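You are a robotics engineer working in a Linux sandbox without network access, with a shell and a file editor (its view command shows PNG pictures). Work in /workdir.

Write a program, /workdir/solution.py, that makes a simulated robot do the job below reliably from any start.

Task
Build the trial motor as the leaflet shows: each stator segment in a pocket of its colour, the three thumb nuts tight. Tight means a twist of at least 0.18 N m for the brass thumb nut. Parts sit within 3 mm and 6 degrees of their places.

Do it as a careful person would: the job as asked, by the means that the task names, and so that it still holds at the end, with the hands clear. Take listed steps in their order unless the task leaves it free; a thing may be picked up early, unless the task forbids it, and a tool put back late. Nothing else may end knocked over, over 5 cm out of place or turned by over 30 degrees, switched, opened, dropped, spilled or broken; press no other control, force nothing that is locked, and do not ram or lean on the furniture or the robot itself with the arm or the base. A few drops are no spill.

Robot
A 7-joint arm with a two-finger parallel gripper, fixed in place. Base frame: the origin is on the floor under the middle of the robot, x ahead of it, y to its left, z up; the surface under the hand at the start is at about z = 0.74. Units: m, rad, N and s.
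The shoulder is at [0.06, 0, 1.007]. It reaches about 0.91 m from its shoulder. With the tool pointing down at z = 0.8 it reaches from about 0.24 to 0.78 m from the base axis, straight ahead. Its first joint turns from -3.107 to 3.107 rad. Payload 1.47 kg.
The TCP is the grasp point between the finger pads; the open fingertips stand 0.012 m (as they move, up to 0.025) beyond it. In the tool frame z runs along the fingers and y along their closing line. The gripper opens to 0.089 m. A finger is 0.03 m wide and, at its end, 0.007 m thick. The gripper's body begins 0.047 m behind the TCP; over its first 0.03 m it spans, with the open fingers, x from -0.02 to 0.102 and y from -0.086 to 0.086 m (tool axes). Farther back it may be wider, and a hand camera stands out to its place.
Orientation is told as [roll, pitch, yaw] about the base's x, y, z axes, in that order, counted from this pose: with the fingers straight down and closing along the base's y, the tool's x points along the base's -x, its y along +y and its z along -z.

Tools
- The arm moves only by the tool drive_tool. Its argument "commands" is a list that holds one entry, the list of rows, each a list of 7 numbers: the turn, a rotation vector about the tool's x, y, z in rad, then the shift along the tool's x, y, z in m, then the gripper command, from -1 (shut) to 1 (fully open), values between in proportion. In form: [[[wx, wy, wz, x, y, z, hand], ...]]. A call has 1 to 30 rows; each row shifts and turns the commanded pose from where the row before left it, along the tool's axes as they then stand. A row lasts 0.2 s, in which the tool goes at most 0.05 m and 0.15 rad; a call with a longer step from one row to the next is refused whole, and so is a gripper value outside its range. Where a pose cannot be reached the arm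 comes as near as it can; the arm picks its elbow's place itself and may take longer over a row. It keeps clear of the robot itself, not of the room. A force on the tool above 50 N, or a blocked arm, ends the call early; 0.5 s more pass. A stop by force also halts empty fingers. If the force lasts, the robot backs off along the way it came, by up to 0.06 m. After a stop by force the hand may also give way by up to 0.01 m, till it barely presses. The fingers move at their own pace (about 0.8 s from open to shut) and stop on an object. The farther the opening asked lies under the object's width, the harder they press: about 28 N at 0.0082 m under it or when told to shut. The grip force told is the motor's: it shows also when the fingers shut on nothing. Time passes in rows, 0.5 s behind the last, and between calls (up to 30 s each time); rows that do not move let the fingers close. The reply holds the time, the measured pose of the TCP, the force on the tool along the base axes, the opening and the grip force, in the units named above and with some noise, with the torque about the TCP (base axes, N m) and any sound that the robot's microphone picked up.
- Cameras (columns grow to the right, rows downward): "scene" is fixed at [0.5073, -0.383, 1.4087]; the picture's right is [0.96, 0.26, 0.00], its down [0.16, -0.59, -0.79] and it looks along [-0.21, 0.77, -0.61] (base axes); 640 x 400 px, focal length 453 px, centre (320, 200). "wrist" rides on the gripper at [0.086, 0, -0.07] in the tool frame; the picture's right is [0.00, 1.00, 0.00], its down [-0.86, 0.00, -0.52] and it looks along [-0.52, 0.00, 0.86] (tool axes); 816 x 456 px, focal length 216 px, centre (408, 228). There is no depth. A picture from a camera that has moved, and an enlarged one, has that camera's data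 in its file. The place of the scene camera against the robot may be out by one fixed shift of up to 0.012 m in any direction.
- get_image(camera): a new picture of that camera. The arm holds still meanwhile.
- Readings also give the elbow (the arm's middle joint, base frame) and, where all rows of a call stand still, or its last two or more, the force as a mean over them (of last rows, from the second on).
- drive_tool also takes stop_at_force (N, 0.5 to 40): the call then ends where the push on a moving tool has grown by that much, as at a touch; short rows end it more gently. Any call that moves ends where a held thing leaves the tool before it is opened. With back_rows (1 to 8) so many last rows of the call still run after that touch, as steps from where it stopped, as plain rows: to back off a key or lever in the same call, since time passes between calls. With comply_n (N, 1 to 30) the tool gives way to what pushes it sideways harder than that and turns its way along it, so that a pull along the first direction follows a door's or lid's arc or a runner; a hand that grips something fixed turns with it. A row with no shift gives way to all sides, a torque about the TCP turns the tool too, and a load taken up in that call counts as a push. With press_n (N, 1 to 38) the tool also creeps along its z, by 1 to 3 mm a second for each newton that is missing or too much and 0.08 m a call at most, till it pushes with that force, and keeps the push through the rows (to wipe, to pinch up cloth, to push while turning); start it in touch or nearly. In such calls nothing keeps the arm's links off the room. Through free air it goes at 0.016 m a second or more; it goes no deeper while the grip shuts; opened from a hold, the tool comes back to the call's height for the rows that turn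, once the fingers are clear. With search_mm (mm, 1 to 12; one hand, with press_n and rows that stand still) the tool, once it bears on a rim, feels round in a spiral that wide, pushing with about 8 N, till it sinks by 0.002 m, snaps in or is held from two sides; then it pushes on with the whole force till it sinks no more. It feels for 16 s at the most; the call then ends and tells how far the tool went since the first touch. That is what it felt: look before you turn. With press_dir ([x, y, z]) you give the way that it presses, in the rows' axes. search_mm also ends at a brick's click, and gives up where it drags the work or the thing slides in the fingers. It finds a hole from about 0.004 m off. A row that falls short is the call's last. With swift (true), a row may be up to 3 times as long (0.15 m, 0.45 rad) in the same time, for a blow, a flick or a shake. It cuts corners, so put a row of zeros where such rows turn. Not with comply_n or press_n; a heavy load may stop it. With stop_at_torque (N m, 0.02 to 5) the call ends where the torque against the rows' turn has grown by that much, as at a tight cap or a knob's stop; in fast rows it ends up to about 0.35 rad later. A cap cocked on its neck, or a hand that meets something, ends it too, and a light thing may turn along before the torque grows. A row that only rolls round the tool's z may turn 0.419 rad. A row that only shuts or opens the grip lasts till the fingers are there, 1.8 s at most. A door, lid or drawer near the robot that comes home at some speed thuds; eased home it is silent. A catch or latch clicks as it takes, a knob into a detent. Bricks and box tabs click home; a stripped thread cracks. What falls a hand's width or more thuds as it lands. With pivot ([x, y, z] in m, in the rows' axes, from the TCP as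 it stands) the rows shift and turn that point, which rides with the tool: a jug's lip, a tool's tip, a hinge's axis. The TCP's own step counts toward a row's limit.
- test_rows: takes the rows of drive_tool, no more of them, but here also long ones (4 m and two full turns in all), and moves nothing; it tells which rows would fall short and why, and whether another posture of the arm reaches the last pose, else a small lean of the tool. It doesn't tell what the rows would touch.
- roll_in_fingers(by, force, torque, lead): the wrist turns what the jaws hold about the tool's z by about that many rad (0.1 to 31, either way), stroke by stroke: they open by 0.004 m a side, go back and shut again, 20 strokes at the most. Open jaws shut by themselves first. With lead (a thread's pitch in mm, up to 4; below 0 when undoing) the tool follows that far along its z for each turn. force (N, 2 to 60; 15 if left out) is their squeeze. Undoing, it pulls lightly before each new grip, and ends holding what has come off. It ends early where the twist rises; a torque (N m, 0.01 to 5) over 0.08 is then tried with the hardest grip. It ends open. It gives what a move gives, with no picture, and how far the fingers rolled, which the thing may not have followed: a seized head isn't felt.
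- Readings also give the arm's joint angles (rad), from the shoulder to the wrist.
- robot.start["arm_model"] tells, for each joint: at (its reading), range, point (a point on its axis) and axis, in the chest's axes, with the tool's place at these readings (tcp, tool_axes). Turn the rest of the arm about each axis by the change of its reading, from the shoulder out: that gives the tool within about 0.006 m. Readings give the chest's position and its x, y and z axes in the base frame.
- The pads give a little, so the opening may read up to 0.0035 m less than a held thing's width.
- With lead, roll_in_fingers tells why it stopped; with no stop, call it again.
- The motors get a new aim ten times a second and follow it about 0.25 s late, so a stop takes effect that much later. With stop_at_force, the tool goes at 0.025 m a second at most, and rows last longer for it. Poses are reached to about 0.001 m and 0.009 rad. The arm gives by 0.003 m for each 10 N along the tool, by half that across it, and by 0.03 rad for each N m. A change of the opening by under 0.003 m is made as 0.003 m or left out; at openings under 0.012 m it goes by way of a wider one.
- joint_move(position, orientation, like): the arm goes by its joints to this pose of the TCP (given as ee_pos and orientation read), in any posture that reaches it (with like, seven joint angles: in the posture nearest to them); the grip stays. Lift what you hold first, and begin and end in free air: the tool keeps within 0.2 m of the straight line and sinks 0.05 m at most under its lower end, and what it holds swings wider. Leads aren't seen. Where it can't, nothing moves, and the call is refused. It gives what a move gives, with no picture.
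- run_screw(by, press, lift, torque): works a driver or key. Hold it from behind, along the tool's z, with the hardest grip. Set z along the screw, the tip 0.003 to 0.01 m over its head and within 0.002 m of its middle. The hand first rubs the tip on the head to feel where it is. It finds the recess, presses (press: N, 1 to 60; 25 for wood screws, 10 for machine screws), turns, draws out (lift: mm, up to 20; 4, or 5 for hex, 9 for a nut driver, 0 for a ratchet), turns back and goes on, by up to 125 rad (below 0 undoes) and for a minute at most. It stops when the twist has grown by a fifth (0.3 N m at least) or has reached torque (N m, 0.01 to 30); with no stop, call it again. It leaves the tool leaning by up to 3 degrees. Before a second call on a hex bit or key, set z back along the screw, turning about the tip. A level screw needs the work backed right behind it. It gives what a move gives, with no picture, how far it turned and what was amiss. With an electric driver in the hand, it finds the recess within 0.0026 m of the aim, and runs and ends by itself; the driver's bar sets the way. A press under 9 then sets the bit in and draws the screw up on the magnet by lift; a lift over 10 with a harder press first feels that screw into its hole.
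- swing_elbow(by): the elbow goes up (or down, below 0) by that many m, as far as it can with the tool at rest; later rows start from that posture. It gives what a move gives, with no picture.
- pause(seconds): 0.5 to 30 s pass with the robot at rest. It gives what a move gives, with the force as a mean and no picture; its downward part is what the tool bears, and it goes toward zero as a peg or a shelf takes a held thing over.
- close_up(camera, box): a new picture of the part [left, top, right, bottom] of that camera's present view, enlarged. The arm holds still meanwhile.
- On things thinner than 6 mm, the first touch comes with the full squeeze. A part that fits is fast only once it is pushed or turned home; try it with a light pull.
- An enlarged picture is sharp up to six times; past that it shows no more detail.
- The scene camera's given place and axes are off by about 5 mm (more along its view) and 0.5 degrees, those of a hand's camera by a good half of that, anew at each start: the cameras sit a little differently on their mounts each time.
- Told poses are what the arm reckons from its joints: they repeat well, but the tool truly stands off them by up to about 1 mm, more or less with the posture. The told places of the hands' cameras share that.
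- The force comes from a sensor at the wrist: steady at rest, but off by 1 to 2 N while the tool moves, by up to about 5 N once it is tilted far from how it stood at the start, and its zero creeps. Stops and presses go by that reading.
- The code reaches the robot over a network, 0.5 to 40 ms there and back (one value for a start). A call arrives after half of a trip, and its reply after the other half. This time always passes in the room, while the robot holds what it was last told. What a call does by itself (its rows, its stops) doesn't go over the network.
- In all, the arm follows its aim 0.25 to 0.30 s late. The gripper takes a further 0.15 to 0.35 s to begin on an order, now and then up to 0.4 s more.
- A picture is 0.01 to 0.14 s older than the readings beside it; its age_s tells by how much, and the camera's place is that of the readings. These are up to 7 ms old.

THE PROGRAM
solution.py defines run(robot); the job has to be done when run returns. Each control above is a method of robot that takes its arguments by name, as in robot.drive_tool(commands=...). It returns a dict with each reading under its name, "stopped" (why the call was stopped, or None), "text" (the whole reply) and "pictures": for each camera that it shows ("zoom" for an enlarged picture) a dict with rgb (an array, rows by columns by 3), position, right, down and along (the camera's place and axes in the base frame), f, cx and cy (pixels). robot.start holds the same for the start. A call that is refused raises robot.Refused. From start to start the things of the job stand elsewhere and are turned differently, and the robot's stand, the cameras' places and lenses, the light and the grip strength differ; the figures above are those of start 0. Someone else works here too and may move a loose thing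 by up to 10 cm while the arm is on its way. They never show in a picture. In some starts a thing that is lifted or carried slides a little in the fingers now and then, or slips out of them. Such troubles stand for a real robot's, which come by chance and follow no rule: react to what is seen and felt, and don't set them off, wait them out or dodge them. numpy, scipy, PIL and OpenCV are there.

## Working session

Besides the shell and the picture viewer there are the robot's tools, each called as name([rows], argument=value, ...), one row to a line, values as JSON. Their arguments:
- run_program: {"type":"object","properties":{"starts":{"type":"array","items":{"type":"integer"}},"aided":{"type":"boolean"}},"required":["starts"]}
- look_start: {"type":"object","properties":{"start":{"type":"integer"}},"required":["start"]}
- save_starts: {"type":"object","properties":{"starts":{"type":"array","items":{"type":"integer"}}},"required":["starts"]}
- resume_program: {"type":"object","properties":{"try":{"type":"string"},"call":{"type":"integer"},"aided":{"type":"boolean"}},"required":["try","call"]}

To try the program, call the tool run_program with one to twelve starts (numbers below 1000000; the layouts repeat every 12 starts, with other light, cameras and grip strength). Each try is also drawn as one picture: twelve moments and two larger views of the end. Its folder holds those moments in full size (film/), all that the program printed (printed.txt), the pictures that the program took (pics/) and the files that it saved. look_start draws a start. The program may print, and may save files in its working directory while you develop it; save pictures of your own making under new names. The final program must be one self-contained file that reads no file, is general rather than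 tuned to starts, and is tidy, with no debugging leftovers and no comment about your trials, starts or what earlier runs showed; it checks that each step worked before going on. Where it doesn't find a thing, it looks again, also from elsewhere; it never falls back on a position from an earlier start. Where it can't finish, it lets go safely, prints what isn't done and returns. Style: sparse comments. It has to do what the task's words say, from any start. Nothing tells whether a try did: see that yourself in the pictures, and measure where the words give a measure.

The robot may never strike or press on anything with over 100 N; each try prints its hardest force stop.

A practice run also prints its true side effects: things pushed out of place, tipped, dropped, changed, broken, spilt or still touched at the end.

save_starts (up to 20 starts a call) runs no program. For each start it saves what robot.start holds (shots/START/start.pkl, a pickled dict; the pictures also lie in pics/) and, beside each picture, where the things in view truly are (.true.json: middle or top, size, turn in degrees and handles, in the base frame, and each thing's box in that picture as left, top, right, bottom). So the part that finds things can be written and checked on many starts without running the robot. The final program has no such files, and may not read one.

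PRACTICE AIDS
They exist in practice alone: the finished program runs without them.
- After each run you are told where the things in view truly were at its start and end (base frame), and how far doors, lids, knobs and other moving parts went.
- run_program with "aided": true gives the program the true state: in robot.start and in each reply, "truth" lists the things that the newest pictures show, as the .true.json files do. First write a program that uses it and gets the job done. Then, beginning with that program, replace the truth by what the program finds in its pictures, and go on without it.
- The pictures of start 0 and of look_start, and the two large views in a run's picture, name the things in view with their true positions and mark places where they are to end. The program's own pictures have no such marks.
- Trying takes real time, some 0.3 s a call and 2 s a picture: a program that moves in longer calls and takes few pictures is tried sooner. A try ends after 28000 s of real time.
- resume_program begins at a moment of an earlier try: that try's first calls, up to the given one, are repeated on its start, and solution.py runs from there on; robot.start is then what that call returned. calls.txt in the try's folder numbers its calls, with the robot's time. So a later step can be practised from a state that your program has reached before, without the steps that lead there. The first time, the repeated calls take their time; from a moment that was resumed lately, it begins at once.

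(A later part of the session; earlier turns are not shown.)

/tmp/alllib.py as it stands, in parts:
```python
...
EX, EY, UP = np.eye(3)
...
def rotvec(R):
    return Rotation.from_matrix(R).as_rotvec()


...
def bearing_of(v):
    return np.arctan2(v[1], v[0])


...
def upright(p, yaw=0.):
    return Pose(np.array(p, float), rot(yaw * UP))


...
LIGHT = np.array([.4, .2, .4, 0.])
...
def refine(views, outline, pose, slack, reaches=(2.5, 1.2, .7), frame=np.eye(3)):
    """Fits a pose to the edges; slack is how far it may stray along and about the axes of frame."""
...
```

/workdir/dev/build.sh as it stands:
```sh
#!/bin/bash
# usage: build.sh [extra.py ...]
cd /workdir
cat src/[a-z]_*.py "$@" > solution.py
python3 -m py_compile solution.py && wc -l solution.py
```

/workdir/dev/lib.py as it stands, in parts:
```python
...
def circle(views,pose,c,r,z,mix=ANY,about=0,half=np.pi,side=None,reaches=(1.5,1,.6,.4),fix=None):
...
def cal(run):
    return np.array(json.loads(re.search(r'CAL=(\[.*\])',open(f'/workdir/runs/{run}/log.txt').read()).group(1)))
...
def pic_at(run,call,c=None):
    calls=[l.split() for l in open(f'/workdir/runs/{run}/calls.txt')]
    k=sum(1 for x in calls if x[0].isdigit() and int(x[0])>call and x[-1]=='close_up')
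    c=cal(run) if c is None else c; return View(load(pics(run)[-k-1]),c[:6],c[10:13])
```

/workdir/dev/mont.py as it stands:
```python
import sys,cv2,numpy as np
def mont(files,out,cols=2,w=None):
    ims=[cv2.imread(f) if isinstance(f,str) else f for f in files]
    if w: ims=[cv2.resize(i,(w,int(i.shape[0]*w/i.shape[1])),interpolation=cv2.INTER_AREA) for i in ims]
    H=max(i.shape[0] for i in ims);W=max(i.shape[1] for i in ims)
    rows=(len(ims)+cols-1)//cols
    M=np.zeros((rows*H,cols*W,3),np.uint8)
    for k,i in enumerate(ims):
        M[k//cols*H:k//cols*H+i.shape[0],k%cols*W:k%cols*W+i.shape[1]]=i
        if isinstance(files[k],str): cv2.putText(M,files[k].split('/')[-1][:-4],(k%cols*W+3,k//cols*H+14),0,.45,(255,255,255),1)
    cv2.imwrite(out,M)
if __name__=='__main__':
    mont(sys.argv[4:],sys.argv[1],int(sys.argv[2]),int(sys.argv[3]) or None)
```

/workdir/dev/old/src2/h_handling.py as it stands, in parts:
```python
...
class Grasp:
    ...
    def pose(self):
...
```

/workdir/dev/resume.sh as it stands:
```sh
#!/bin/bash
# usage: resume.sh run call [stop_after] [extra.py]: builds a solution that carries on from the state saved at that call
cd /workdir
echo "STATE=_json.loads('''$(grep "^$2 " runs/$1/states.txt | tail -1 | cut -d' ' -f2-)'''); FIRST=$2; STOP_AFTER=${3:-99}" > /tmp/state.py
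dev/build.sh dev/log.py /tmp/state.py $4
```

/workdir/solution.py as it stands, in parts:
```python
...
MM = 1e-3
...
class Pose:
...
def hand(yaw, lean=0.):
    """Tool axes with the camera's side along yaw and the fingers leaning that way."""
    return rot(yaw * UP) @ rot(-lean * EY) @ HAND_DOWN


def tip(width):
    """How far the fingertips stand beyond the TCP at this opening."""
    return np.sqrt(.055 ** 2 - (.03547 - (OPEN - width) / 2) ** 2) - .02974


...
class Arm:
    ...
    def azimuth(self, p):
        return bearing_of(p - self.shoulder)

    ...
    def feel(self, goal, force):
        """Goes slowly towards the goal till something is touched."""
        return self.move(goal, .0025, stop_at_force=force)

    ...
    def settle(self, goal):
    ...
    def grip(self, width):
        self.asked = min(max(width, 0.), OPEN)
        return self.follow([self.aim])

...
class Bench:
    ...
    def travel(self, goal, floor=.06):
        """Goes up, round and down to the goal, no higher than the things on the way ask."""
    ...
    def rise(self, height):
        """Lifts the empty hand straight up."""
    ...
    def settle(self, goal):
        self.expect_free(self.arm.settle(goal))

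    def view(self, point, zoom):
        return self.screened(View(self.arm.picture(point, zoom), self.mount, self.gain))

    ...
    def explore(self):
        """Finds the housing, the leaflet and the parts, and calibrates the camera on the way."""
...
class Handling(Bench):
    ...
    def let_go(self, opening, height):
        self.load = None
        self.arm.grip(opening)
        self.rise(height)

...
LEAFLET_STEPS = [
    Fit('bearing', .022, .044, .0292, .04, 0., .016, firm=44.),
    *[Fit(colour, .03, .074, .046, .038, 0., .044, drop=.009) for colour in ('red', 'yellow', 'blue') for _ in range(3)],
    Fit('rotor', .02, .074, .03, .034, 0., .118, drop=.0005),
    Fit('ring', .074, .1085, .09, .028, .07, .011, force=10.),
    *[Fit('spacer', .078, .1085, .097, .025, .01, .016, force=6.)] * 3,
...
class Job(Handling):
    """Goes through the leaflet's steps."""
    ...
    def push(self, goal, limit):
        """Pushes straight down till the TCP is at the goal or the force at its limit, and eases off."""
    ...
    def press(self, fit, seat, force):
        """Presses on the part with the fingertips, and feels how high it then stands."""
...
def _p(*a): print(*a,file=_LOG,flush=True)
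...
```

```bash
cd /workdir/dev; cat > /tmp/t.py <<'E'
from lib import *
run='033_start41'; c=cal(run)
H=upright(c[6:9],0); print(H.p*1e3)
vs=[pic_at(run,call) for call in (535,538,540,542)]
print('shaft',circle(vs,H,[0,0],5.1,138,reaches=(2,1,.6)))
print('seal',circle(vs,H,[0,0],13.1,134,-LIGHT,reaches=(2,1,.6)))
print('hub',circle(vs,H,[0,0],22,112,LIGHT,reaches=(2,1,.6)))
s,p=refine(vs,bearing_outline,H+.118*UP,(.003,.003,.004,.1,.1,1e-3),(3,2,1.2,.7,.7)); print(s,(p.p-H.p)*1e3,(p([0,0,.016])-H.p)*1e3,np.degrees(rotvec(p.R)))
for call in (435,437,448):
    v=pic_at(run,call); print(call,circle([v],H,[0,0],5.1,138,reaches=(2.5,1,.6),fix=[0,0,1,0]))
print(np.degrees(bearing_of(H.p-[.06,0,0])))
E
PYTHONPATH=.:$PYTHONPATH python3 /tmp/t.py; grep -n -B1 -A22 -e "---- rotor" ../runs/033_start41/log.txt | cut -c1-150; head -14 ../runs/033_start41/log.txt | cut -c1-200
```

```text
[449.16 447.88 741.16]
shaft r_c 0.42 ang 127.40 z 137.11 r 5.01  inl 92/240
seal r_c 0.69 ang 117.49 z 132.76 r 13.51  inl 75/240
hub r_c 0.64 ang 121.53 z 110.67 r 22.31  inl 168/240
0.22916666666666666 [ -2.14   1.08 116.93] [ -0.21   0.32 132.8 ] [2.72 6.94 0.  ]
435 r_c 1.13 ang 102.03 z 138.00 r 4.85  inl 44/60
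437 r_c 1.13 ang 102.03 z 138.00 r 4.85  inl 44/60
448 r_c 0.30 ang 90.33 z 138.00 r 5.84  inl 20/60
49.01283729264753
93-   joint_move #297 [0.9 0.1 0.  1.7 0.  1.3 0.3]
94:#303 ---- rotor
95-#305 t541 notice rot/0/87(851,192) nut80(843,167) | 10
96-#305 t541 approach rot/0/87(851,192) lean 0.80 tw 0.9 cost 1.6 open 64 suits 0 rights () 
97-#310 t553 take w47.3 F[ 0.1 -0.1 -5.2] q[-0.6 -0.2  1.3]
98-#316 t569 put_down rot/0/100(202,491) q[-0.8 -0.3  0.4]
99-#318 t574 notice rot/0/85(202,489) bea94(253,396) | 10
100-#318 t574 approach rot/0/85(202,489) lean 0.52 tw -0.0 cost 0.0 open 28 suits 1 rights () 
101-#323 t586 take w11.7 F[ 0.4  0.1 -3.6] q[ 0.2 -0.2  0.1]
102-#325 t592 measure_load  0.00>0.85 d[14.9  0.8 17.3] r[-0.  19.  -0.3] w11.7 
103-#327 t595 measure_load  0.88>0.88 d[-0.3  0.6  0. ] r[-0.  -0.  -0.2] w11.7 
104-#329 t601 foot 24.2 F[ 0.4 -0.5 -1. ]
105-#333 t608 inspect rotor 0.85 high -1.9 
106-   joint_move #335 [ 0.8  0.1  0.   1.7 -0.   1.3 -0. ]
107-#337 ---- ring
108-#339 t620 notice rin99(549,207) spa100(564,75) spa72(651,141) | 10
109-#339 t620 approach rin99(549,207) lean 0.00 tw -1.3 cost 0.0 open 28 suits 1 rights () 
110-#343 t626 take w55.9 F[-0.1 -0.6 -1.1] q[-0.1  0.1 -1.4]
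111-#345 t630 measure_load  0.61>0.96 d[-1.  -0.3 -2.6] r[ 0.3 -1.3 -1. ] w55.9 
112-#349 t637 foot 75.2 F[ 0.4 -0.6 -1.4]
113-#352 t640 inspect ring 0.88 high -0.3 
114-#354 ---- spacer
115-#356 t647 notice nut82(605,101) spa100(563,75) spa100(705,139) spa100(651,141) | 8
116-#356 t647 approach spa100(651,141) lean 0.00 tw -1.3 cost 0.0 open 31 suits 1 rights () 
   joint_move #5 [-0.5  0.1 -0.   1.6  0.   1.4  1.6]
   joint_move #14 [ 0.8  0.1  0.   1.6 -0.   1.4  1.6]
   joint_move #32 [ 0.8  0.1  0.   1.7 -0.   1.3 -2. ]
#37 t81 touch 783.7 expected 785.2
#37 t81 measure_housing mount [ 0.2  1.3  3.2  7.5  5.5 -9.9] H [449.2 447.9 741.2] 5.2 studs 65.2 plate 45.0 brybrybry CAL=[0.00025, 0.00133, 0.00321, 0.00746, 0.00547, -0.00992, 0.44916, 0.44788, 0.
#37 t81 take_stock 20 shi88(702,342) rin100(549,207) rot/0/92(852,196) red92(292,508) yel97(323,721) blu94(125,533) red82(350,384) red83(105,620) yel84(336,617) yel79(173,701) blu81(475,639) blu69(399
#40 ---- bearing
#42 t105 notice bea84(360,290) nut84(451,308) | 20
#42 t105 approach bea84(360,290) lean 0.00 tw 1.3 cost 0.0 open 48 suits 1 rights () 
#48 t114 take w31.2 F[-0.2 -0.2 -1.1] q[-0.4  0.2  1.2]
#50 t117 measure_load  0.67>0.95 d[-0.3  0.7  2.7] r[-0.1 -0.1  0. ] w30.7 
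#52 t121 foot 23.7 F[-0.5 -0.6 -0.7]
#53 t122 push left -4.7 w30.7
#70 t142 push left 2.2 w0.0
```

```bash
cd /workdir; cat > dev/x1.py <<'E'


def _exp(s):
    s.explore()
    arm=s.arm; fit=LEAFLET_STEPS[16]; seat=upright(s.housing.p+fit.home*UP)
    az=arm.azimuth(seat.p)
    for dyaw in YAWS:
        goal=Pose(seat.p+(fit.top+tip(.015))*UP,hand(az+dyaw))
        over=goal+.039*UP
        arm.grip(.015); s.travel(over); s.settle(over)
        s.view(seat.p+.03*UP,4)
        down=goal+-.004*UP
        arm.feel(down,4); z0=arm.pose.p[2]
        s.push(down.p,35)
        _p('yaw',dyaw,'from',(z0-goal.p[2])*1e3,'to',(arm.pose.p[2]-goal.p[2])*1e3)
        s.rise(.06)
    raise SystemExit
def _remember(s): pass
Job.remember_fixture=_remember
Job.build=_exp
E
cat > /tmp/x.py <<'E'
YAWS=[0.,1.57]
E
dev/resume.sh 033_start41 438 99 "dev/x1.py /tmp/x.py"; sed -i 's/FIRST=438/FIRST=467/' solution.py
```

```text
1982 solution.py
```

resume_program(try="033_start41", call=467, aided=true)

```text
start 41: the program ran to its end; ended at 848 s after 26 calls; force stops 0; side effects: none; picture: runs/034_start41/film.png
truly, at the start (base frame, m): trial motor housing middle [0.449, 0.449, 0.794], turned -45.0 degrees; red stator segment middle [0.292, 0.51, 0.762], turned 128.0 degrees; yellow stator segment middle [0.173, 0.702, 0.762], turned 10.0 degrees; blue stator segment middle [0.401, 0.794, 0.762], turned 98.0 degrees; red stator segment middle [0.106, 0.622, 0.762], turned 162.0 degrees; yellow stator segment middle [0.337, 0.619, 0.762], turned 100.0 degrees; blue stator segment middle [0.476, 0.64, 0.762], turned -105.0 degrees; red stator segment middle [0.35, 0.386, 0.762], turned 20.0 degrees; yellow stator segment middle [0.324, 0.722, 0.762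], turned 125.0 degrees; blue stator segment middle [0.126, 0.536, 0.762], turned -103.0 degrees; motor bearing middle [0.253, 0.399, 0.748], turned 95.0 degrees; motor bearing middle [0.361, 0.291, 0.748], turned -135.0 degrees; magnet rotor middle [0.853, 0.196, 0.764], turned -125.0 degrees; terminal ring middle [0.555, 0.22, 0.749], turned 35.0 degrees; three-armed end shield middle [0.708, 0.354, 0.749], turned 36.0 degrees; white spacer middle [0.651, 0.143, 0.748], turned -12.0 degrees
truly, at the end (base frame, m): trial motor housing middle [0.449, 0.449, 0.794], turned -45.0 degrees; red stator segment middle [0.478, 0.478, 0.792], turned -45.0 degrees; yellow stator segment middle [0.452, 0.489, 0.792], turned -5.0 degrees; blue stator segment middle [0.425, 0.483, 0.792], turned 35.0 degrees; red stator segment middle [0.46, 0.409, 0.792], turned -165.0 degrees; yellow stator segment middle [0.412, 0.432, 0.792], turned 115.0 degrees; blue stator segment middle [0.432, 0.412, 0.792], turned 155.0 degrees; red stator segment middle [0.41, 0.46, 0.792], turned 75.0 degrees; blue stator segment middle [0.49, 0.453, 0.792], turned -84.0 degrees; motor bearing middle [0.446, 0.453, 0.871], turned 76.0 degrees; magnet rotor middle [0.448, 0.45, 0.826], turned -23.0 degrees; terminal ring middle [0.446, 0.462, 0.822], turned 75.0 degrees; three-armed end shield middle [0.446, 0.462, 0.843], turned 75.0 degrees; white spacer middle [0.477, 0.51, 0.826], turned -58.0 degrees; brass thumb nut middle [0.452, 0.309, 0.748], turned 41.0 degrees; brass thumb nut middle [0.606, 0.104, 0.748], turned -62.0 degrees
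```

```bash
cd /workdir; cat runs/034_start41/log.txt;  cut -c1-130 runs/034_start41/trace.txt | sed 's/ q .*//' ; ls runs/034_start41 runs/034_start41/pics | head -30
```

```text
   !! #477 drive_tool stopped in row 1: the held thing left the tool; the commanded pose is now the measured one
#478 t828 push left 26.8 w15.1
yaw 0.0 from 22.803285027749197 to 22.803285027749197
   !! #492 drive_tool stopped in row 3: the held thing left the tool; the commanded pose is now the measured one
#492 t846 push left 21.8 w12.5
yaw 1.57 from 19.603285027749216 to 17.803285027749194
cpu 0
#468 814.8 drive 1 [449.6 446.8 953.9] [  0.2   0.3 -59.9] F [-0.2 -0.7 -0.2] T [12. -3. -2.] w14.8 g0
#469 818.6 drive 16 [449.1 448.3 924.5] [  -0.1    0.  -130.8] F [ 0.1 -0.6 -0.2] T [10.  1. -1.] w14.8 g0
#470 819.5 drive 2 [449.1 448.3 925.6] [  -0.1    0.  -131.3] F [-0.3 -0.8 -0.2] T [15. -3. -1.] w14.8 g0
#472 822.1 drive 18 [449.6 448.5 909.2] [  -0.1    0.  -131.3] F [-0.6 -1.4  0.4] T [16. -5. -1.] w14.8 g0
#473 822.9 drive 1 [449.1 448.2 909.1] [  -0.1    0.3 -131.3] F [ 0.9 -0.2  4.7] T [21.  4. -2.] w14.8 g0
#474 823.7 drive 1 [448.7 448.3 909. ] [  -0.3    0.6 -131.2] F [-1.  -0.3  9.2] T [21.  8. -1.] w15.1 g0
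#475 824.4 drive 1 [447.8 449.3 908.3] [  -0.4    0.7 -131. ] F [-1.4  1.4 12.5] T [18. 20. -3.] w15.6 g2
#476 825.2 drive 1 [447.  450.2 906.7] [  -0.4    0.8 -130.8] F [-2.1  1.7 13.1] T [14. 10. -2.] w17.2 g4
#477 826.8 drive 1 [447.  451.  908.4] [  -0.6    1.3 -131. ] F [-0.3 -1.  -0.2] T [16. -5. -2.] w15.1 g0
#478 827.7 drive 1 [449.8 448.2 909.2] [  -0.2    0.3 -131. ] F [-0.8 -0.6  1.3] T [17.  0. -2.] w15.1 g0
#479 829.3 drive 5 [450.5 448.1 968.5] [  -0.1    0.1 -131. ] F [ 0.2 -1.  -0.2] T [16.  3. -2.] w15.1 g0
#480 830.0 drive 1 [450.6 448.1 968.4] [  -0.1    0.1 -131. ] F [ 0.  -1.  -0.3] T [16. -1. -2.] w15.1 g0
#481 834.5 drive 19 [448.7 447.7 925.6] [  0.    0.1 -41.4] F [-0.2 -0.9 -0.6] T [15. -3. -2.] w15.1 g0
#483 837.1 drive 18 [448.2 448.3 906. ] [  0.    0.1 -41.4] F [ 0.  -0.6  0.6] T [ 4.  2. -2.] w15.1 g1
#484 837.9 drive 1 [448.3 448.4 905.8] [  0.2   0.1 -41.3] F [-1.1 -0.7  4.9] T [ 5.  2. -1.] w15.1 g0
#485 838.7 drive 1 [448.6 448.5 905.7] [  0.4   0.1 -41.3] F [-2.2 -0.9  9.9] T [-5.  9. -2.] w15.6 g0
#486 839.5 drive 1 [449.  448.  904.8] [  0.8   0.1 -41.3] F [-1.  -0.6 12.4] T [ 7. -2. -1.] w15.6 g1
#487 840.2 drive 1 [449.1 447.8 904.5] [  0.9   0.  -41.3] F [-2.6 -2.8 18.1] T [ 3.  4. -2.] w15.6 g1
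#488 841.0 drive 1 [448.9 447.5 904.2] [  1.2   0.  -41.3] F [-0.9 -0.9 21.6] T [ 0.  6. -3.] w15.6 g1
#489 841.8 drive 1 [448.8 447.5 904.2] [  1.2   0.  -41.3] F [-2.6 -2.7 26.8] T [-8.  9. -3.] w15.6 g1
#490 843.7 drive 1 [449.2 447.5 903.8] [  1.4   0.1 -41.3] F [-2.2 -0.8 29.5] T [-12. -20.   1.] w14.3 g0
#491 845.1 drive 1 [449.  447.5 903.3] [  2.   -0.1 -41.2] F [-3.1 -3.5 35.3] T [-13.   4.  -1.] w18.5 g8
#492 846.4 drive 3 [449.6 448.  904.2] [ -0.1   0.2 -41.2] F [ 0.  -0.4  1.9] T [20. -2. -3.] w12.5 g0
#493 847.8 drive 4 [449.3 447.5 964. ] [ -0.2   0.2 -41.2] F [ 0.  -0.6 -0.5] T [12. -1. -2.] w15.1 g0
runs/034_start41:
calls.txt
film
film.png
log.txt
pics
printed.txt
solution.py
trace.txt

runs/034_start41/pics:
518_zoom.json
518_zoom.png
530_zoom.json
530_zoom.png
```

```bash
cd /workdir; python3 - <<'E'
import cv2,numpy as np
a=[cv2.imread(f'runs/034_start41/pics/{n}_zoom.png') for n in (518,530)]
cv2.imwrite('v/a.png',np.hstack(a))
E
```

```text
(no output)
```

View /workdir/v/a.png

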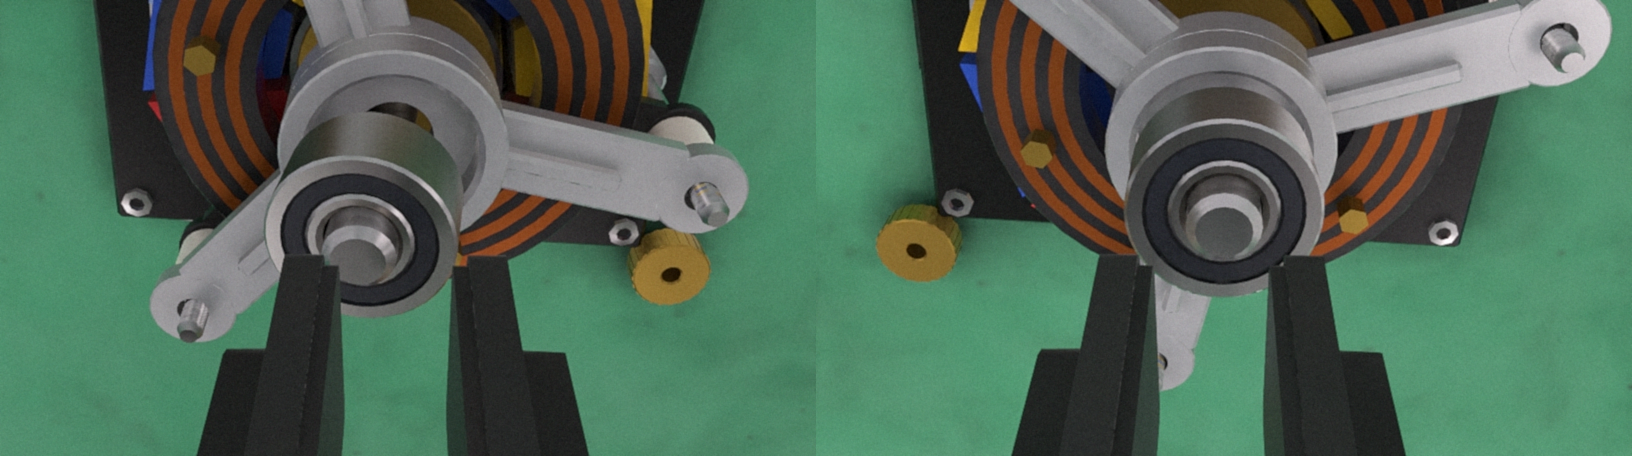

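```bash
cd /workdir; cat > dev/x1.py <<'E'


def _tell(s,txt):
    s.view(s.housing.p+.12*UP,2.5)
    _p(txt,s.arm.pose.p*1e3,s.arm.force,[(t['name'][:9],(np.array(t['centre'])*1e3).tolist(),t['tilt']) for t in s.robot.truth if 'bearing' in t['name'] or 'rotor' in t['name'] or 'shield' in t['name']])
def _remember(s): pass
Job.remember_fixture=_remember
def _exp(s):
    s.explore(); arm=s.arm; arm.asked=0.
    _tell(s,'start')
    mv=arm.move
    def move(*a,**k):
        r=mv(*a,**k); _tell(s,'move'); return r
    arm.move=move
    goal=np.array([449.2,447.7,884.])*MM
    s.push(goal,35); _tell(s,'eased')
    arm.grip(.042); _tell(s,'open')
    s.rise(.07); _tell(s,'risen')
    raise SystemExit
Job.build=_exp
E
dev/resume.sh 033_start41 438 99 "dev/x1.py"; sed -i 's/FIRST=438/FIRST=451/' solution.py
```

```text
1981 solution.py
```

resume_program(try="033_start41", call=451, aided=true)

```text
start 41: the program ran to its end; ended at 814 s after 31 calls; force stops 0; side effects: none; picture: runs/035_start41/film.png
truly, at the start (base frame, m): trial motor housing middle [0.449, 0.449, 0.794], turned -45.0 degrees; red stator segment middle [0.292, 0.51, 0.762], turned 128.0 degrees; yellow stator segment middle [0.173, 0.702, 0.762], turned 10.0 degrees; blue stator segment middle [0.401, 0.794, 0.762], turned 98.0 degrees; red stator segment middle [0.106, 0.622, 0.762], turned 162.0 degrees; yellow stator segment middle [0.337, 0.619, 0.762], turned 100.0 degrees; blue stator segment middle [0.476, 0.64, 0.762], turned -105.0 degrees; red stator segment middle [0.35, 0.386, 0.762], turned 20.0 degrees; yellow stator segment middle [0.324, 0.722, 0.762], turned 125.0 degrees; blue stator segment middle [0.126, 0.536, 0.762], turned -103.0 degrees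; motor bearing middle [0.253, 0.399, 0.748], turned 95.0 degrees; motor bearing middle [0.361, 0.291, 0.748], turned -135.0 degrees; magnet rotor middle [0.853, 0.196, 0.764], turned -125.0 degrees; terminal ring middle [0.555, 0.22, 0.749], turned 35.0 degrees; three-armed end shield middle [0.708, 0.354, 0.749], turned 36.0 degrees; white spacer middle [0.651, 0.143, 0.748], turned -12.0 degrees
truly, at the end (base frame, m): trial motor housing middle [0.449, 0.449, 0.794], turned -45.0 degrees; red stator segment middle [0.478, 0.478, 0.792], turned -45.0 degrees; yellow stator segment middle [0.452, 0.489, 0.792], turned -5.0 degrees; blue stator segment middle [0.426, 0.482, 0.792], turned 36.0 degrees; red stator segment middle [0.459, 0.41, 0.792], turned -165.0 degrees; yellow stator segment middle [0.412, 0.432, 0.792], turned 115.0 degrees; blue stator segment middle [0.432, 0.412, 0.792], turned 155.0 degrees; red stator segment middle [0.41, 0.46, 0.792], turned 75.0 degrees; blue stator segment middle [0.489, 0.453, 0.792], turned -85.0 degrees; motor bearing middle [0.448, 0.45, 0.868], turned 75.0 degrees; magnet rotor middle [0.448, 0.45, 0.819], turned -27.0 degrees; terminal ring middle [0.447, 0.462, 0.822], turned 75.0 degrees; three-armed end shield middle [0.447, 0.462, 0.843], turned 75.0 degrees; white spacer middle [0.477, 0.51, 0.826], turned -65.0 degrees; white spacer middle [0.382, 0.443, 0.826], turned 113.0 degrees; brass thumb nut middle [0.452, 0.309, 0.748], turned 41.0 degrees
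```

```bash
cd /workdir; cat runs/035_start41/log.txt | cut -c1-260
```

```text
start [450.  448.6 905.3] [-0.4 -1.3  0.2] [('motor bea', [449.0, 451.0, 880.0], 0), ('motor bea', [448.0, 450.0, 770.0], 0), ('magnet ro', [448.0, 450.0, 819.0], 1), ('three-arm', [447.0, 462.0, 843.0], 0)]
move [449.6 447.8 905.2] [-0.2 -0.3  4.2] [('motor bea', [448.0, 450.0, 880.0], 1), ('motor bea', [448.0, 450.0, 770.0], 0), ('magnet ro', [448.0, 450.0, 819.0], 0), ('three-arm', [447.0, 462.0, 843.0], 0)]
move [449.5 447.7 905.2] [-0.2 -1.4  9.2] [('motor bea', [448.0, 450.0, 880.0], 1), ('motor bea', [448.0, 450.0, 770.0], 0), ('magnet ro', [448.0, 450.0, 819.0], 0), ('three-arm', [447.0, 462.0, 843.0], 0)]
move [449.1 447.5 904.5] [-1.3 -1.9 13. ] [('motor bea', [448.0, 450.0, 879.0], 1), ('motor bea', [448.0, 450.0, 770.0], 0), ('magnet ro', [448.0, 450.0, 819.0], 0), ('three-arm', [447.0, 462.0, 843.0], 0)]
move [449.2 447.5 902.7] [-0.9 -0.5 14.9] [('motor bea', [448.0, 450.0, 877.0], 1), ('motor bea', [448.0, 450.0, 770.0], 0), ('magnet ro', [448.0, 450.0, 819.0], 0), ('three-arm', [447.0, 462.0, 843.0], 0)]
move [449.1 447.3 900.4] [ 0.  -1.1 17.9] [('motor bea', [448.0, 450.0, 877.0], 2), ('motor bea', [448.0, 450.0, 770.0], 0), ('magnet ro', [448.0, 450.0, 819.0], 0), ('three-arm', [447.0, 462.0, 843.0], 0)]
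move [449.3 447.4 897.1] [ 0.1 -1.  17.9] [('motor bea', [448.0, 450.0, 877.0], 2), ('motor bea', [448.0, 450.0, 770.0], 0), ('magnet ro', [448.0, 450.0, 819.0], 0), ('three-arm', [447.0, 462.0, 843.0], 0)]
move [449.  447.3 895.5] [ 0.2 -0.4 20.9] [('motor bea', [448.0, 450.0, 876.0], 2), ('motor bea', [448.0, 450.0, 770.0], 0), ('magnet ro', [448.0, 450.0, 819.0], 0), ('three-arm', [447.0, 462.0, 843.0], 0)]
move [449.1 447.1 890.7] [ 1.2  0.7 19.7] [('motor bea', [448.0, 450.0, 875.0], 2), ('motor bea', [448.0, 450.0, 770.0], 0), ('magnet ro', [448.0, 450.0, 819.0], 0), ('three-arm', [447.0, 462.0, 843.0], 0)]
move [449.  447.2 888.6] [-0.4 -0.9 22.3] [('motor bea', [448.0, 450.0, 875.0], 2), ('motor bea', [448.0, 450.0, 770.0], 0), ('magnet ro', [448.0, 450.0, 819.0], 0), ('three-arm', [447.0, 462.0, 843.0], 0)]
move [449.2 447.1 888.3] [-0.5 -2.5 26.2] [('motor bea', [448.0, 450.0, 874.0], 2), ('motor bea', [448.0, 450.0, 770.0], 0), ('magnet ro', [448.0, 450.0, 819.0], 0), ('three-arm', [447.0, 462.0, 843.0], 0)]
move [449.  447.3 884.6] [ 1.5 -0.2 26.3] [('motor bea', [448.0, 450.0, 871.0], 3), ('motor bea', [448.0, 450.0, 770.0], 0), ('magnet ro', [448.0, 450.0, 819.0], 0), ('three-arm', [447.0, 462.0, 843.0], 0)]
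move [449.1 447.3 882.1] [ 0.  -0.8 27. ] [('motor bea', [448.0, 450.0, 868.0], 2), ('motor bea', [448.0, 450.0, 770.0], 0), ('magnet ro', [448.0, 450.0, 819.0], 0), ('three-arm', [447.0, 462.0, 843.0], 0)]
#477 t811 push left -1.9 w30.7
eased [448.9 447.4 882.1] [ 1.5 -0.5 -0.3] [('motor bea', [448.0, 450.0, 868.0], 1), ('motor bea', [448.0, 450.0, 770.0], 0), ('magnet ro', [448.0, 450.0, 819.0], 0), ('three-arm', [447.0, 462.0, 843.0], 0)]
open [447.9 447.1 882. ] [ 0.  -0.5 -0.4] [('motor bea', [448.0, 450.0, 868.0], 1), ('motor bea', [448.0, 450.0, 770.0], 0), ('magnet ro', [448.0, 450.0, 819.0], 0), ('three-arm', [447.0, 462.0, 843.0], 0)]
risen [448.2 447.4 952. ] [-0.2 -0.9 -0.1] [('motor bea', [448.0, 450.0, 868.0], 1), ('motor bea', [448.0, 450.0, 770.0], 0), ('magnet ro', [448.0, 450.0, 819.0], 0), ('three-arm', [447.0, 462.0, 843.0], 0)]
cpu 1
```

```bash
cd /workdir; cat > dev/x1.py <<'E'


def _tell(s,txt):
    s.view(s.housing.p+.12*UP,2.5)
    _p(txt,s.arm.pose.p*1e3,s.arm.force,[(t['name'][:9],(np.array(t['centre'])*1e3).tolist(),t['tilt']) for t in s.robot.truth if 'bearing' in t['name'] or 'rotor' in t['name']])
def _remember(s): pass
Job.remember_fixture=_remember
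def _exp(s):
    s.explore(); arm=s.arm; arm.asked=0.015
    _tell(s,'start')
    for i in range(3):
        s.robot.pause(seconds=2.); _tell(s,'wait')
    raise SystemExit
Job.build=_exp
E
dev/resume.sh 033_start41 438 99 "dev/x1.py"; sed -i 's/FIRST=438/FIRST=467/' solution.py
```

```text
1975 solution.py
```

resume_program(try="033_start41", call=467, aided=true)

```text
start 41: the program ran to its end; ended at 822 s after 7 calls; force stops 0; side effects: none; picture: runs/036_start41/film.png
truly, at the start (base frame, m): trial motor housing middle [0.449, 0.449, 0.794], turned -45.0 degrees; red stator segment middle [0.292, 0.51, 0.762], turned 128.0 degrees; yellow stator segment middle [0.173, 0.702, 0.762], turned 10.0 degrees; blue stator segment middle [0.401, 0.794, 0.762], turned 98.0 degrees; red stator segment middle [0.106, 0.622, 0.762], turned 162.0 degrees; yellow stator segment middle [0.337, 0.619, 0.762], turned 100.0 degrees; blue stator segment middle [0.476, 0.64, 0.762], turned -105.0 degrees; red stator segment middle [0.35, 0.386, 0.762], turned 20.0 degrees; yellow stator segment middle [0.324, 0.722, 0.762], turned 125.0 degrees; blue stator segment middle [0.126, 0.536, 0.762], turned -103.0 degrees; motor bearing middle [0.253, 0.399, 0.748], turned 95.0 degrees; motor bearing middle [0.361, 0.291, 0.748], turned -135.0 degrees; magnet rotor middle [0.853, 0.196, 0.764], turned -125.0 degrees; terminal ring middle [0.555, 0.22, 0.749], turned 35.0 degrees; three-armed end shield middle [0.708, 0.354, 0.749], turned 36.0 degrees; white spacer middle [0.651, 0.143, 0.748], turned -12.0 degrees
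truly, at the end (base frame, m): trial motor housing middle [0.449, 0.449, 0.794], turned -45.0 degrees; red stator segment middle [0.478, 0.478, 0.792], turned -45.0 degrees; yellow stator segment middle [0.452, 0.489, 0.792], turned -5.0 degrees; blue stator segment middle [0.425, 0.483, 0.792], turned 35.0 degrees; red stator segment middle [0.46, 0.409, 0.792], turned -165.0 degrees; yellow stator segment middle [0.412, 0.432, 0.792], turned 115.0 degrees; blue stator segment middle [0.432, 0.412, 0.792], turned 155.0 degrees; red stator segment middle [0.41, 0.46, 0.792], turned 75.0 degrees; blue stator segment middle [0.49, 0.453, 0.792], turned -84.0 degrees; motor bearing middle [0.445, 0.453, 0.872], turned 74.0 degrees; magnet rotor middle [0.448, 0.45, 0.826], turned -23.0 degrees; terminal ring middle [0.446, 0.462, 0.822], turned 75.0 degrees; three-armed end shield middle [0.446, 0.462, 0.843], turned 75.0 degrees; white spacer middle [0.477, 0.51, 0.826], turned -58.0 degrees; white spacer middle [0.382, 0.444, 0.826], turned 107.0 degrees; brass thumb nut middle [0.452, 0.309, 0.748], turned 41.0 degrees
```

```bash
cd /workdir; cat runs/036_start41/log.txt | cut -c1-260
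```

```text
start [449.6 446.8 953.9] [-0.1 -0.6 -0.4] [('motor bea', [445.0, 453.0, 872.0], 7), ('magnet ro', [448.0, 450.0, 826.0], 4)]
wait [449.6 446.8 953.9] [-0.1 -0.6 -0.4] [('motor bea', [445.0, 453.0, 872.0], 7), ('magnet ro', [448.0, 450.0, 826.0], 4)]
wait [449.6 446.8 953.9] [-0.1 -0.6 -0.4] [('motor bea', [445.0, 453.0, 872.0], 7), ('magnet ro', [448.0, 450.0, 826.0], 4)]
wait [449.6 446.8 953.9] [-0.1 -0.6 -0.4] [('motor bea', [445.0, 453.0, 872.0], 7), ('magnet ro', [448.0, 450.0, 826.0], 4)]
cpu 0
```

```bash
cd /workdir; grep -E "^ *(46[0-7]) " runs/033_start41/calls.txt | cut -c1-200;  cat > dev/x1.py <<'E'


def _tell(s,txt):
    s.view(s.housing.p+.12*UP,2.5)
    _p(txt,s.arm.pose.p*1e3,s.arm.force,[(t['name'][:9],(np.array(t['centre'])*1e3).tolist(),t['tilt']) for t in s.robot.truth if 'bearing' in t['name'] or 'rotor' in t['name']])
def _remember(s): pass
Job.remember_fixture=_remember
def _exp(s):
    s.explore(); arm=s.arm; arm.asked=0.0
    _tell(s,'start')
    arm.grip(.042); _tell(s,'open')
    s.rise(.07); _tell(s,'risen')
    raise SystemExit
Job.build=_exp
E
dev/resume.sh 033_start41 438 99 "dev/x1.py"; sed -i 's/FIRST=438/FIRST=464/' solution.py
```

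```text
460 806.5 s drive_tool
461 807.3 s drive_tool
462 808.1 s drive_tool
463 808.9 s drive_tool
464 810.0 s drive_tool
465 811.2 s drive_tool
466 812.8 s drive_tool
467 814.0 s drive_tool
1975 solution.py
```

resume_program(try="033_start41", call=464, aided=true)

```text
start 41: the program ran to its end; ended at 813 s after 5 calls; force stops 0; side effects: none; picture: runs/037_start41/film.png
truly, at the start (base frame, m): trial motor housing middle [0.449, 0.449, 0.794], turned -45.0 degrees; red stator segment middle [0.292, 0.51, 0.762], turned 128.0 degrees; yellow stator segment middle [0.173, 0.702, 0.762], turned 10.0 degrees; blue stator segment middle [0.401, 0.794, 0.762], turned 98.0 degrees; red stator segment middle [0.106, 0.622, 0.762], turned 162.0 degrees; yellow stator segment middle [0.337, 0.619, 0.762], turned 100.0 degrees; blue stator segment middle [0.476, 0.64, 0.762], turned -105.0 degrees; red stator segment middle [0.35, 0.386, 0.762], turned 20.0 degrees; yellow stator segment middle [0.324, 0.722, 0.762], turned 125.0 degrees; blue stator segment middle [0.126, 0.536, 0.762], turned -103.0 degrees; motor bearing middle [0.253, 0.399, 0.748], turned 95.0 degrees; motor bearing middle [0.361, 0.291, 0.748], turned -135.0 degrees; magnet rotor middle [0.853, 0.196, 0.764], turned -125.0 degrees; terminal ring middle [0.555, 0.22, 0.749], turned 35.0 degrees; three-armed end shield middle [0.708, 0.354, 0.749], turned 36.0 degrees; white spacer middle [0.651, 0.143, 0.748], turned -12.0 degrees
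truly, at the end (base frame, m): trial motor housing middle [0.449, 0.449, 0.794], turned -45.0 degrees; red stator segment middle [0.478, 0.478, 0.792], turned -45.0 degrees; yellow stator segment middle [0.452, 0.489, 0.792], turned -5.0 degrees; blue stator segment middle [0.425, 0.483, 0.792], turned 35.0 degrees; red stator segment middle [0.46, 0.409, 0.792], turned -165.0 degrees; yellow stator segment middle [0.412, 0.432, 0.792], turned 115.0 degrees; blue stator segment middle [0.432, 0.412, 0.792], turned 155.0 degrees; red stator segment middle [0.41, 0.46, 0.792], turned 75.0 degrees; blue stator segment middle [0.49, 0.453, 0.792], turned -84.0 degrees; motor bearing middle [0.445, 0.453, 0.872], turned 74.0 degrees; magnet rotor middle [0.448, 0.45, 0.826], turned -23.0 degrees; terminal ring middle [0.446, 0.462, 0.822], turned 75.0 degrees; three-armed end shield middle [0.446, 0.462, 0.843], turned 75.0 degrees; white spacer middle [0.477, 0.51, 0.826], turned -58.0 degrees; white spacer middle [0.383, 0.443, 0.826], turned 107.0 degrees; brass thumb nut middle [0.452, 0.309, 0.748], turned 41.0 degrees
```

```bash
cd /workdir; cat runs/037_start41/log.txt | cut -c1-260; cp runs/037_start41/pics/$(ls runs/037_start41/pics | grep png | head -1) v/a.png
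```

```text
start [448.  449.3 883.3] [-0.4  2.1 -1.1] [('motor bea', [448.0, 450.0, 872.0], 6), ('magnet ro', [449.0, 449.0, 826.0], 3)]
open [449.1 447.  883.1] [-0.2 -1.  -0.5] [('motor bea', [445.0, 453.0, 872.0], 7), ('magnet ro', [448.0, 450.0, 826.0], 5)]
risen [449.  447.5 953.5] [ 0.3 -0.5 -0.4] [('motor bea', [445.0, 453.0, 872.0], 7), ('magnet ro', [448.0, 450.0, 826.0], 5)]
cpu 0
```

View /workdir/v/a.png

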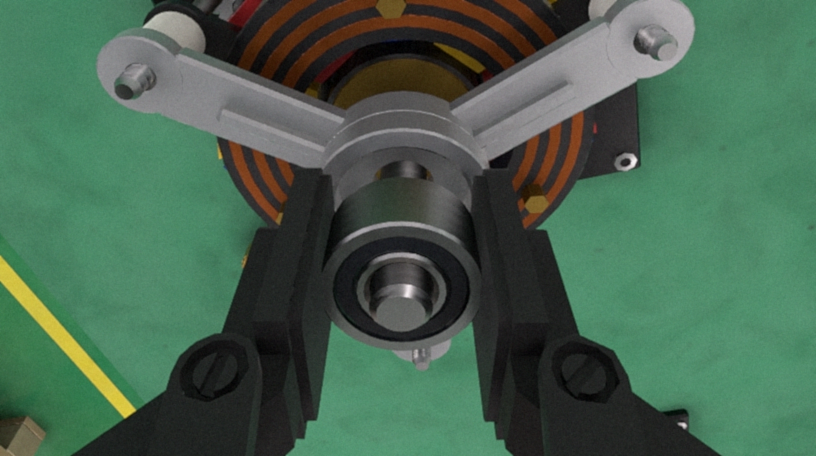

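```bash
cd /workdir; cat > dev/x1.py <<'E'


def _tell(s,txt):
    s.view(s.housing.p+.12*UP,2.5)
    _p(txt,s.arm.pose.p*1e3,s.arm.force,[(t['name'][:9],(np.array(t['centre'])*1e3).tolist(),t['tilt']) for t in s.robot.truth if 'bearing' in t['name'] or 'rotor' in t['name']])
def _remember(s): pass
Job.remember_fixture=_remember
def _exp(s):
    s.explore(); arm=s.arm; arm.asked=0.0
    _tell(s,'start')
    for i in range(9):
        arm.move(arm.aim+.001*UP); _tell(s,'up')
    raise SystemExit
Job.build=_exp
E
dev/resume.sh 033_start41 438 99 "dev/x1.py"; sed -i 's/FIRST=438/FIRST=463/' solution.py
```

```text
1975 solution.py
```

resume_program(try="033_start41", call=463, aided=true)

```text
start 41: the program ran to its end; ended at 817 s after 19 calls; force stops 0; side effects: tm bearing is still touched; picture: runs/038_start41/film.png
truly, at the start (base frame, m): trial motor housing middle [0.449, 0.449, 0.794], turned -45.0 degrees; red stator segment middle [0.292, 0.51, 0.762], turned 128.0 degrees; yellow stator segment middle [0.173, 0.702, 0.762], turned 10.0 degrees; blue stator segment middle [0.401, 0.794, 0.762], turned 98.0 degrees; red stator segment middle [0.106, 0.622, 0.762], turned 162.0 degrees; yellow stator segment middle [0.337, 0.619, 0.762], turned 100.0 degrees; blue stator segment middle [0.476, 0.64, 0.762], turned -105.0 degrees; red stator segment middle [0.35, 0.386, 0.762], turned 20.0 degrees; yellow stator segment middle [0.324, 0.722, 0.762], turned 125.0 degrees; blue stator segment middle [0.126, 0.536, 0.762], turned -103.0 degrees; motor bearing middle [0.253, 0.399, 0.748], turned 95.0 degrees; motor bearing middle [0.361, 0.291, 0.748], turned -135.0 degrees; magnet rotor middle [0.853, 0.196, 0.764], turned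 -125.0 degrees; terminal ring middle [0.555, 0.22, 0.749], turned 35.0 degrees; three-armed end shield middle [0.708, 0.354, 0.749], turned 36.0 degrees; white spacer middle [0.651, 0.143, 0.748], turned -12.0 degrees
truly, at the end (base frame, m): trial motor housing middle [0.449, 0.449, 0.794], turned -45.0 degrees; red stator segment middle [0.478, 0.478, 0.792], turned -45.0 degrees; yellow stator segment middle [0.452, 0.489, 0.792], turned -5.0 degrees; blue stator segment middle [0.425, 0.483, 0.792], turned 35.0 degrees; red stator segment middle [0.46, 0.409, 0.792], turned -165.0 degrees; yellow stator segment middle [0.412, 0.432, 0.792], turned 115.0 degrees; blue stator segment middle [0.432, 0.412, 0.792], turned 155.0 degrees; red stator segment middle [0.41, 0.46, 0.792], turned 75.0 degrees; blue stator segment middle [0.49, 0.453, 0.792], turned -84.0 degrees; motor bearing middle [0.446, 0.448, 0.872], turned 74.0 degrees; magnet rotor middle [0.449, 0.448, 0.826], turned -23.0 degrees; terminal ring middle [0.446, 0.462, 0.822], turned 75.0 degrees; three-armed end shield middle [0.446, 0.461, 0.843], turned 75.0 degrees; white spacer middle [0.478, 0.509, 0.826], turned -58.0 degrees; white spacer middle [0.383, 0.443, 0.826], turned 107.0 degrees; brass thumb nut middle [0.452, 0.309, 0.748], turned 41.0 degrees
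```

```bash
cd /workdir; cat runs/038_start41/log.txt | cut -c1-260
```

```text
start [446.7 449.4 883.4] [-3.2  3.1 27.1] [('motor bea', [447.0, 451.0, 872.0], 6), ('magnet ro', [449.0, 449.0, 826.0], 3)]
up [446.7 449.5 883. ] [-3.8  3.2 26.1] [('motor bea', [446.0, 451.0, 872.0], 6), ('magnet ro', [449.0, 449.0, 826.0], 3)]
up [446.7 449.2 883.1] [-2.8  4.1 24.2] [('motor bea', [446.0, 450.0, 872.0], 6), ('magnet ro', [449.0, 449.0, 826.0], 3)]
up [446.6 449.3 883. ] [-2.6  4.1 23. ] [('motor bea', [446.0, 450.0, 872.0], 6), ('magnet ro', [449.0, 449.0, 826.0], 3)]
up [446.6 449.2 883. ] [-1.9  4.6 21.3] [('motor bea', [446.0, 450.0, 872.0], 6), ('magnet ro', [449.0, 449.0, 826.0], 3)]
up [446.5 448.9 883. ] [-1.5  5.1 20.3] [('motor bea', [446.0, 450.0, 872.0], 6), ('magnet ro', [449.0, 449.0, 826.0], 3)]
up [446.3 448.3 883.1] [-1.3  4.7 19. ] [('motor bea', [446.0, 449.0, 872.0], 6), ('magnet ro', [449.0, 448.0, 826.0], 3)]
up [446.5 448.3 883.1] [-2.1  4.3 18.1] [('motor bea', [446.0, 449.0, 872.0], 6), ('magnet ro', [449.0, 448.0, 826.0], 3)]
up [446.4 448.  883.1] [-0.8  4.7 16.5] [('motor bea', [446.0, 449.0, 872.0], 6), ('magnet ro', [449.0, 448.0, 826.0], 3)]
up [446.7 447.3 883.3] [-0.6  5.  15.1] [('motor bea', [446.0, 448.0, 872.0], 5), ('magnet ro', [449.0, 448.0, 826.0], 3)]
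cpu 1
```

```bash
cd /workdir; cat > dev/x1.py <<'E'


def _tell(s,txt):
    s.view(s.housing.p+.12*UP,2.5)
    _p(txt,s.arm.pose.p*1e3,s.arm.force,[(t['name'][:9],(np.array(t['centre'])*1e3).tolist(),t['tilt']) for t in s.robot.truth if 'bearing' in t['name'] or 'rotor' in t['name']])
def _remember(s): pass
Job.remember_fixture=_remember
def _exp(s):
    s.explore(); arm=s.arm; arm.asked=0.015
    fit=LEAFLET_STEPS[16]; seat=upright(s.housing.p+fit.home*UP)
    for k in range(3):
        goal=Pose(seat.p+(.018+.007+tip(.032))*UP,arm.pose.R) if k==0 else Pose(seat.p+(proud+.007+tip(.032))*UP,hand(arm.pose.yaw))
        arm.grip(.046); s.travel(goal+.025*UP); s.settle(goal+.025*UP); arm.feel(goal,4); _tell(s,'round')
        arm.grip(0.); _tell(s,'gripped')
        s.push(goal.p-.008*UP,14); _tell(s,'pushed')
        s.let_go(.046,.05); _tell(s,'let go')
        proud=s.press(fit,seat,35); _tell(s,'pressed')
        if proud<.003: break
    raise SystemExit
Job.build=_exp
E
dev/resume.sh 033_start41 438 99 "dev/x1.py"; sed -i 's/FIRST=438/FIRST=467/' solution.py
```

```text
1981 solution.py
```

resume_program(try="033_start41", call=467, aided=true)

```text
start 41: the program ran to its end; ended at 923 s after 97 calls; force stops 0; side effects: none; picture: runs/039_start41/film.png
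truly, at the start (base frame, m): trial motor housing middle [0.449, 0.449, 0.794], turned -45.0 degrees; red stator segment middle [0.292, 0.51, 0.762], turned 128.0 degrees; yellow stator segment middle [0.173, 0.702, 0.762], turned 10.0 degrees; blue stator segment middle [0.401, 0.794, 0.762], turned 98.0 degrees; red stator segment middle [0.106, 0.622, 0.762], turned 162.0 degrees; yellow stator segment middle [0.337, 0.619, 0.762], turned 100.0 degrees; blue stator segment middle [0.476, 0.64, 0.762], turned -105.0 degrees; red stator segment middle [0.35, 0.386, 0.762], turned 20.0 degrees; yellow stator segment middle [0.324, 0.722, 0.762], turned 125.0 degrees; blue stator segment middle [0.126, 0.536, 0.762], turned -103.0 degrees; motor bearing middle [0.253, 0.399, 0.748], turned 95.0 degrees; motor bearing middle [0.361, 0.291, 0.748], turned -135.0 degrees; magnet rotor middle [0.853, 0.196, 0.764], turned -125.0 degrees; terminal ring middle [0.555, 0.22, 0.749], turned 35.0 degrees; three-armed end shield middle [0.708, 0.354, 0.749], turned 36.0 degrees; white spacer middle [0.651, 0.143, 0.748], turned -12.0 degrees
truly, at the end (base frame, m): trial motor housing middle [0.449, 0.449, 0.794], turned -45.0 degrees; red stator segment middle [0.478, 0.478, 0.792], turned -45.0 degrees; yellow stator segment middle [0.452, 0.489, 0.792], turned -5.0 degrees; blue stator segment middle [0.425, 0.483, 0.792], turned 35.0 degrees; red stator segment middle [0.46, 0.409, 0.792], turned -165.0 degrees; yellow stator segment middle [0.412, 0.432, 0.792], turned 115.0 degrees; blue stator segment middle [0.432, 0.412, 0.792], turned 155.0 degrees; red stator segment middle [0.41, 0.46, 0.792], turned 75.0 degrees; blue stator segment middle [0.49, 0.453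, 0.792], turned -84.0 degrees; motor bearing middle [0.446, 0.453, 0.869], turned 75.0 degrees; magnet rotor middle [0.448, 0.45, 0.826], turned -23.0 degrees; terminal ring middle [0.446, 0.462, 0.822], turned 75.0 degrees; three-armed end shield middle [0.446, 0.462, 0.843], turned 75.0 degrees; white spacer middle [0.477, 0.51, 0.826], turned -58.0 degrees; white spacer middle [0.382, 0.444, 0.826], turned 107.0 degrees; brass thumb nut middle [0.452, 0.309, 0.748], turned 41.0 degrees
```

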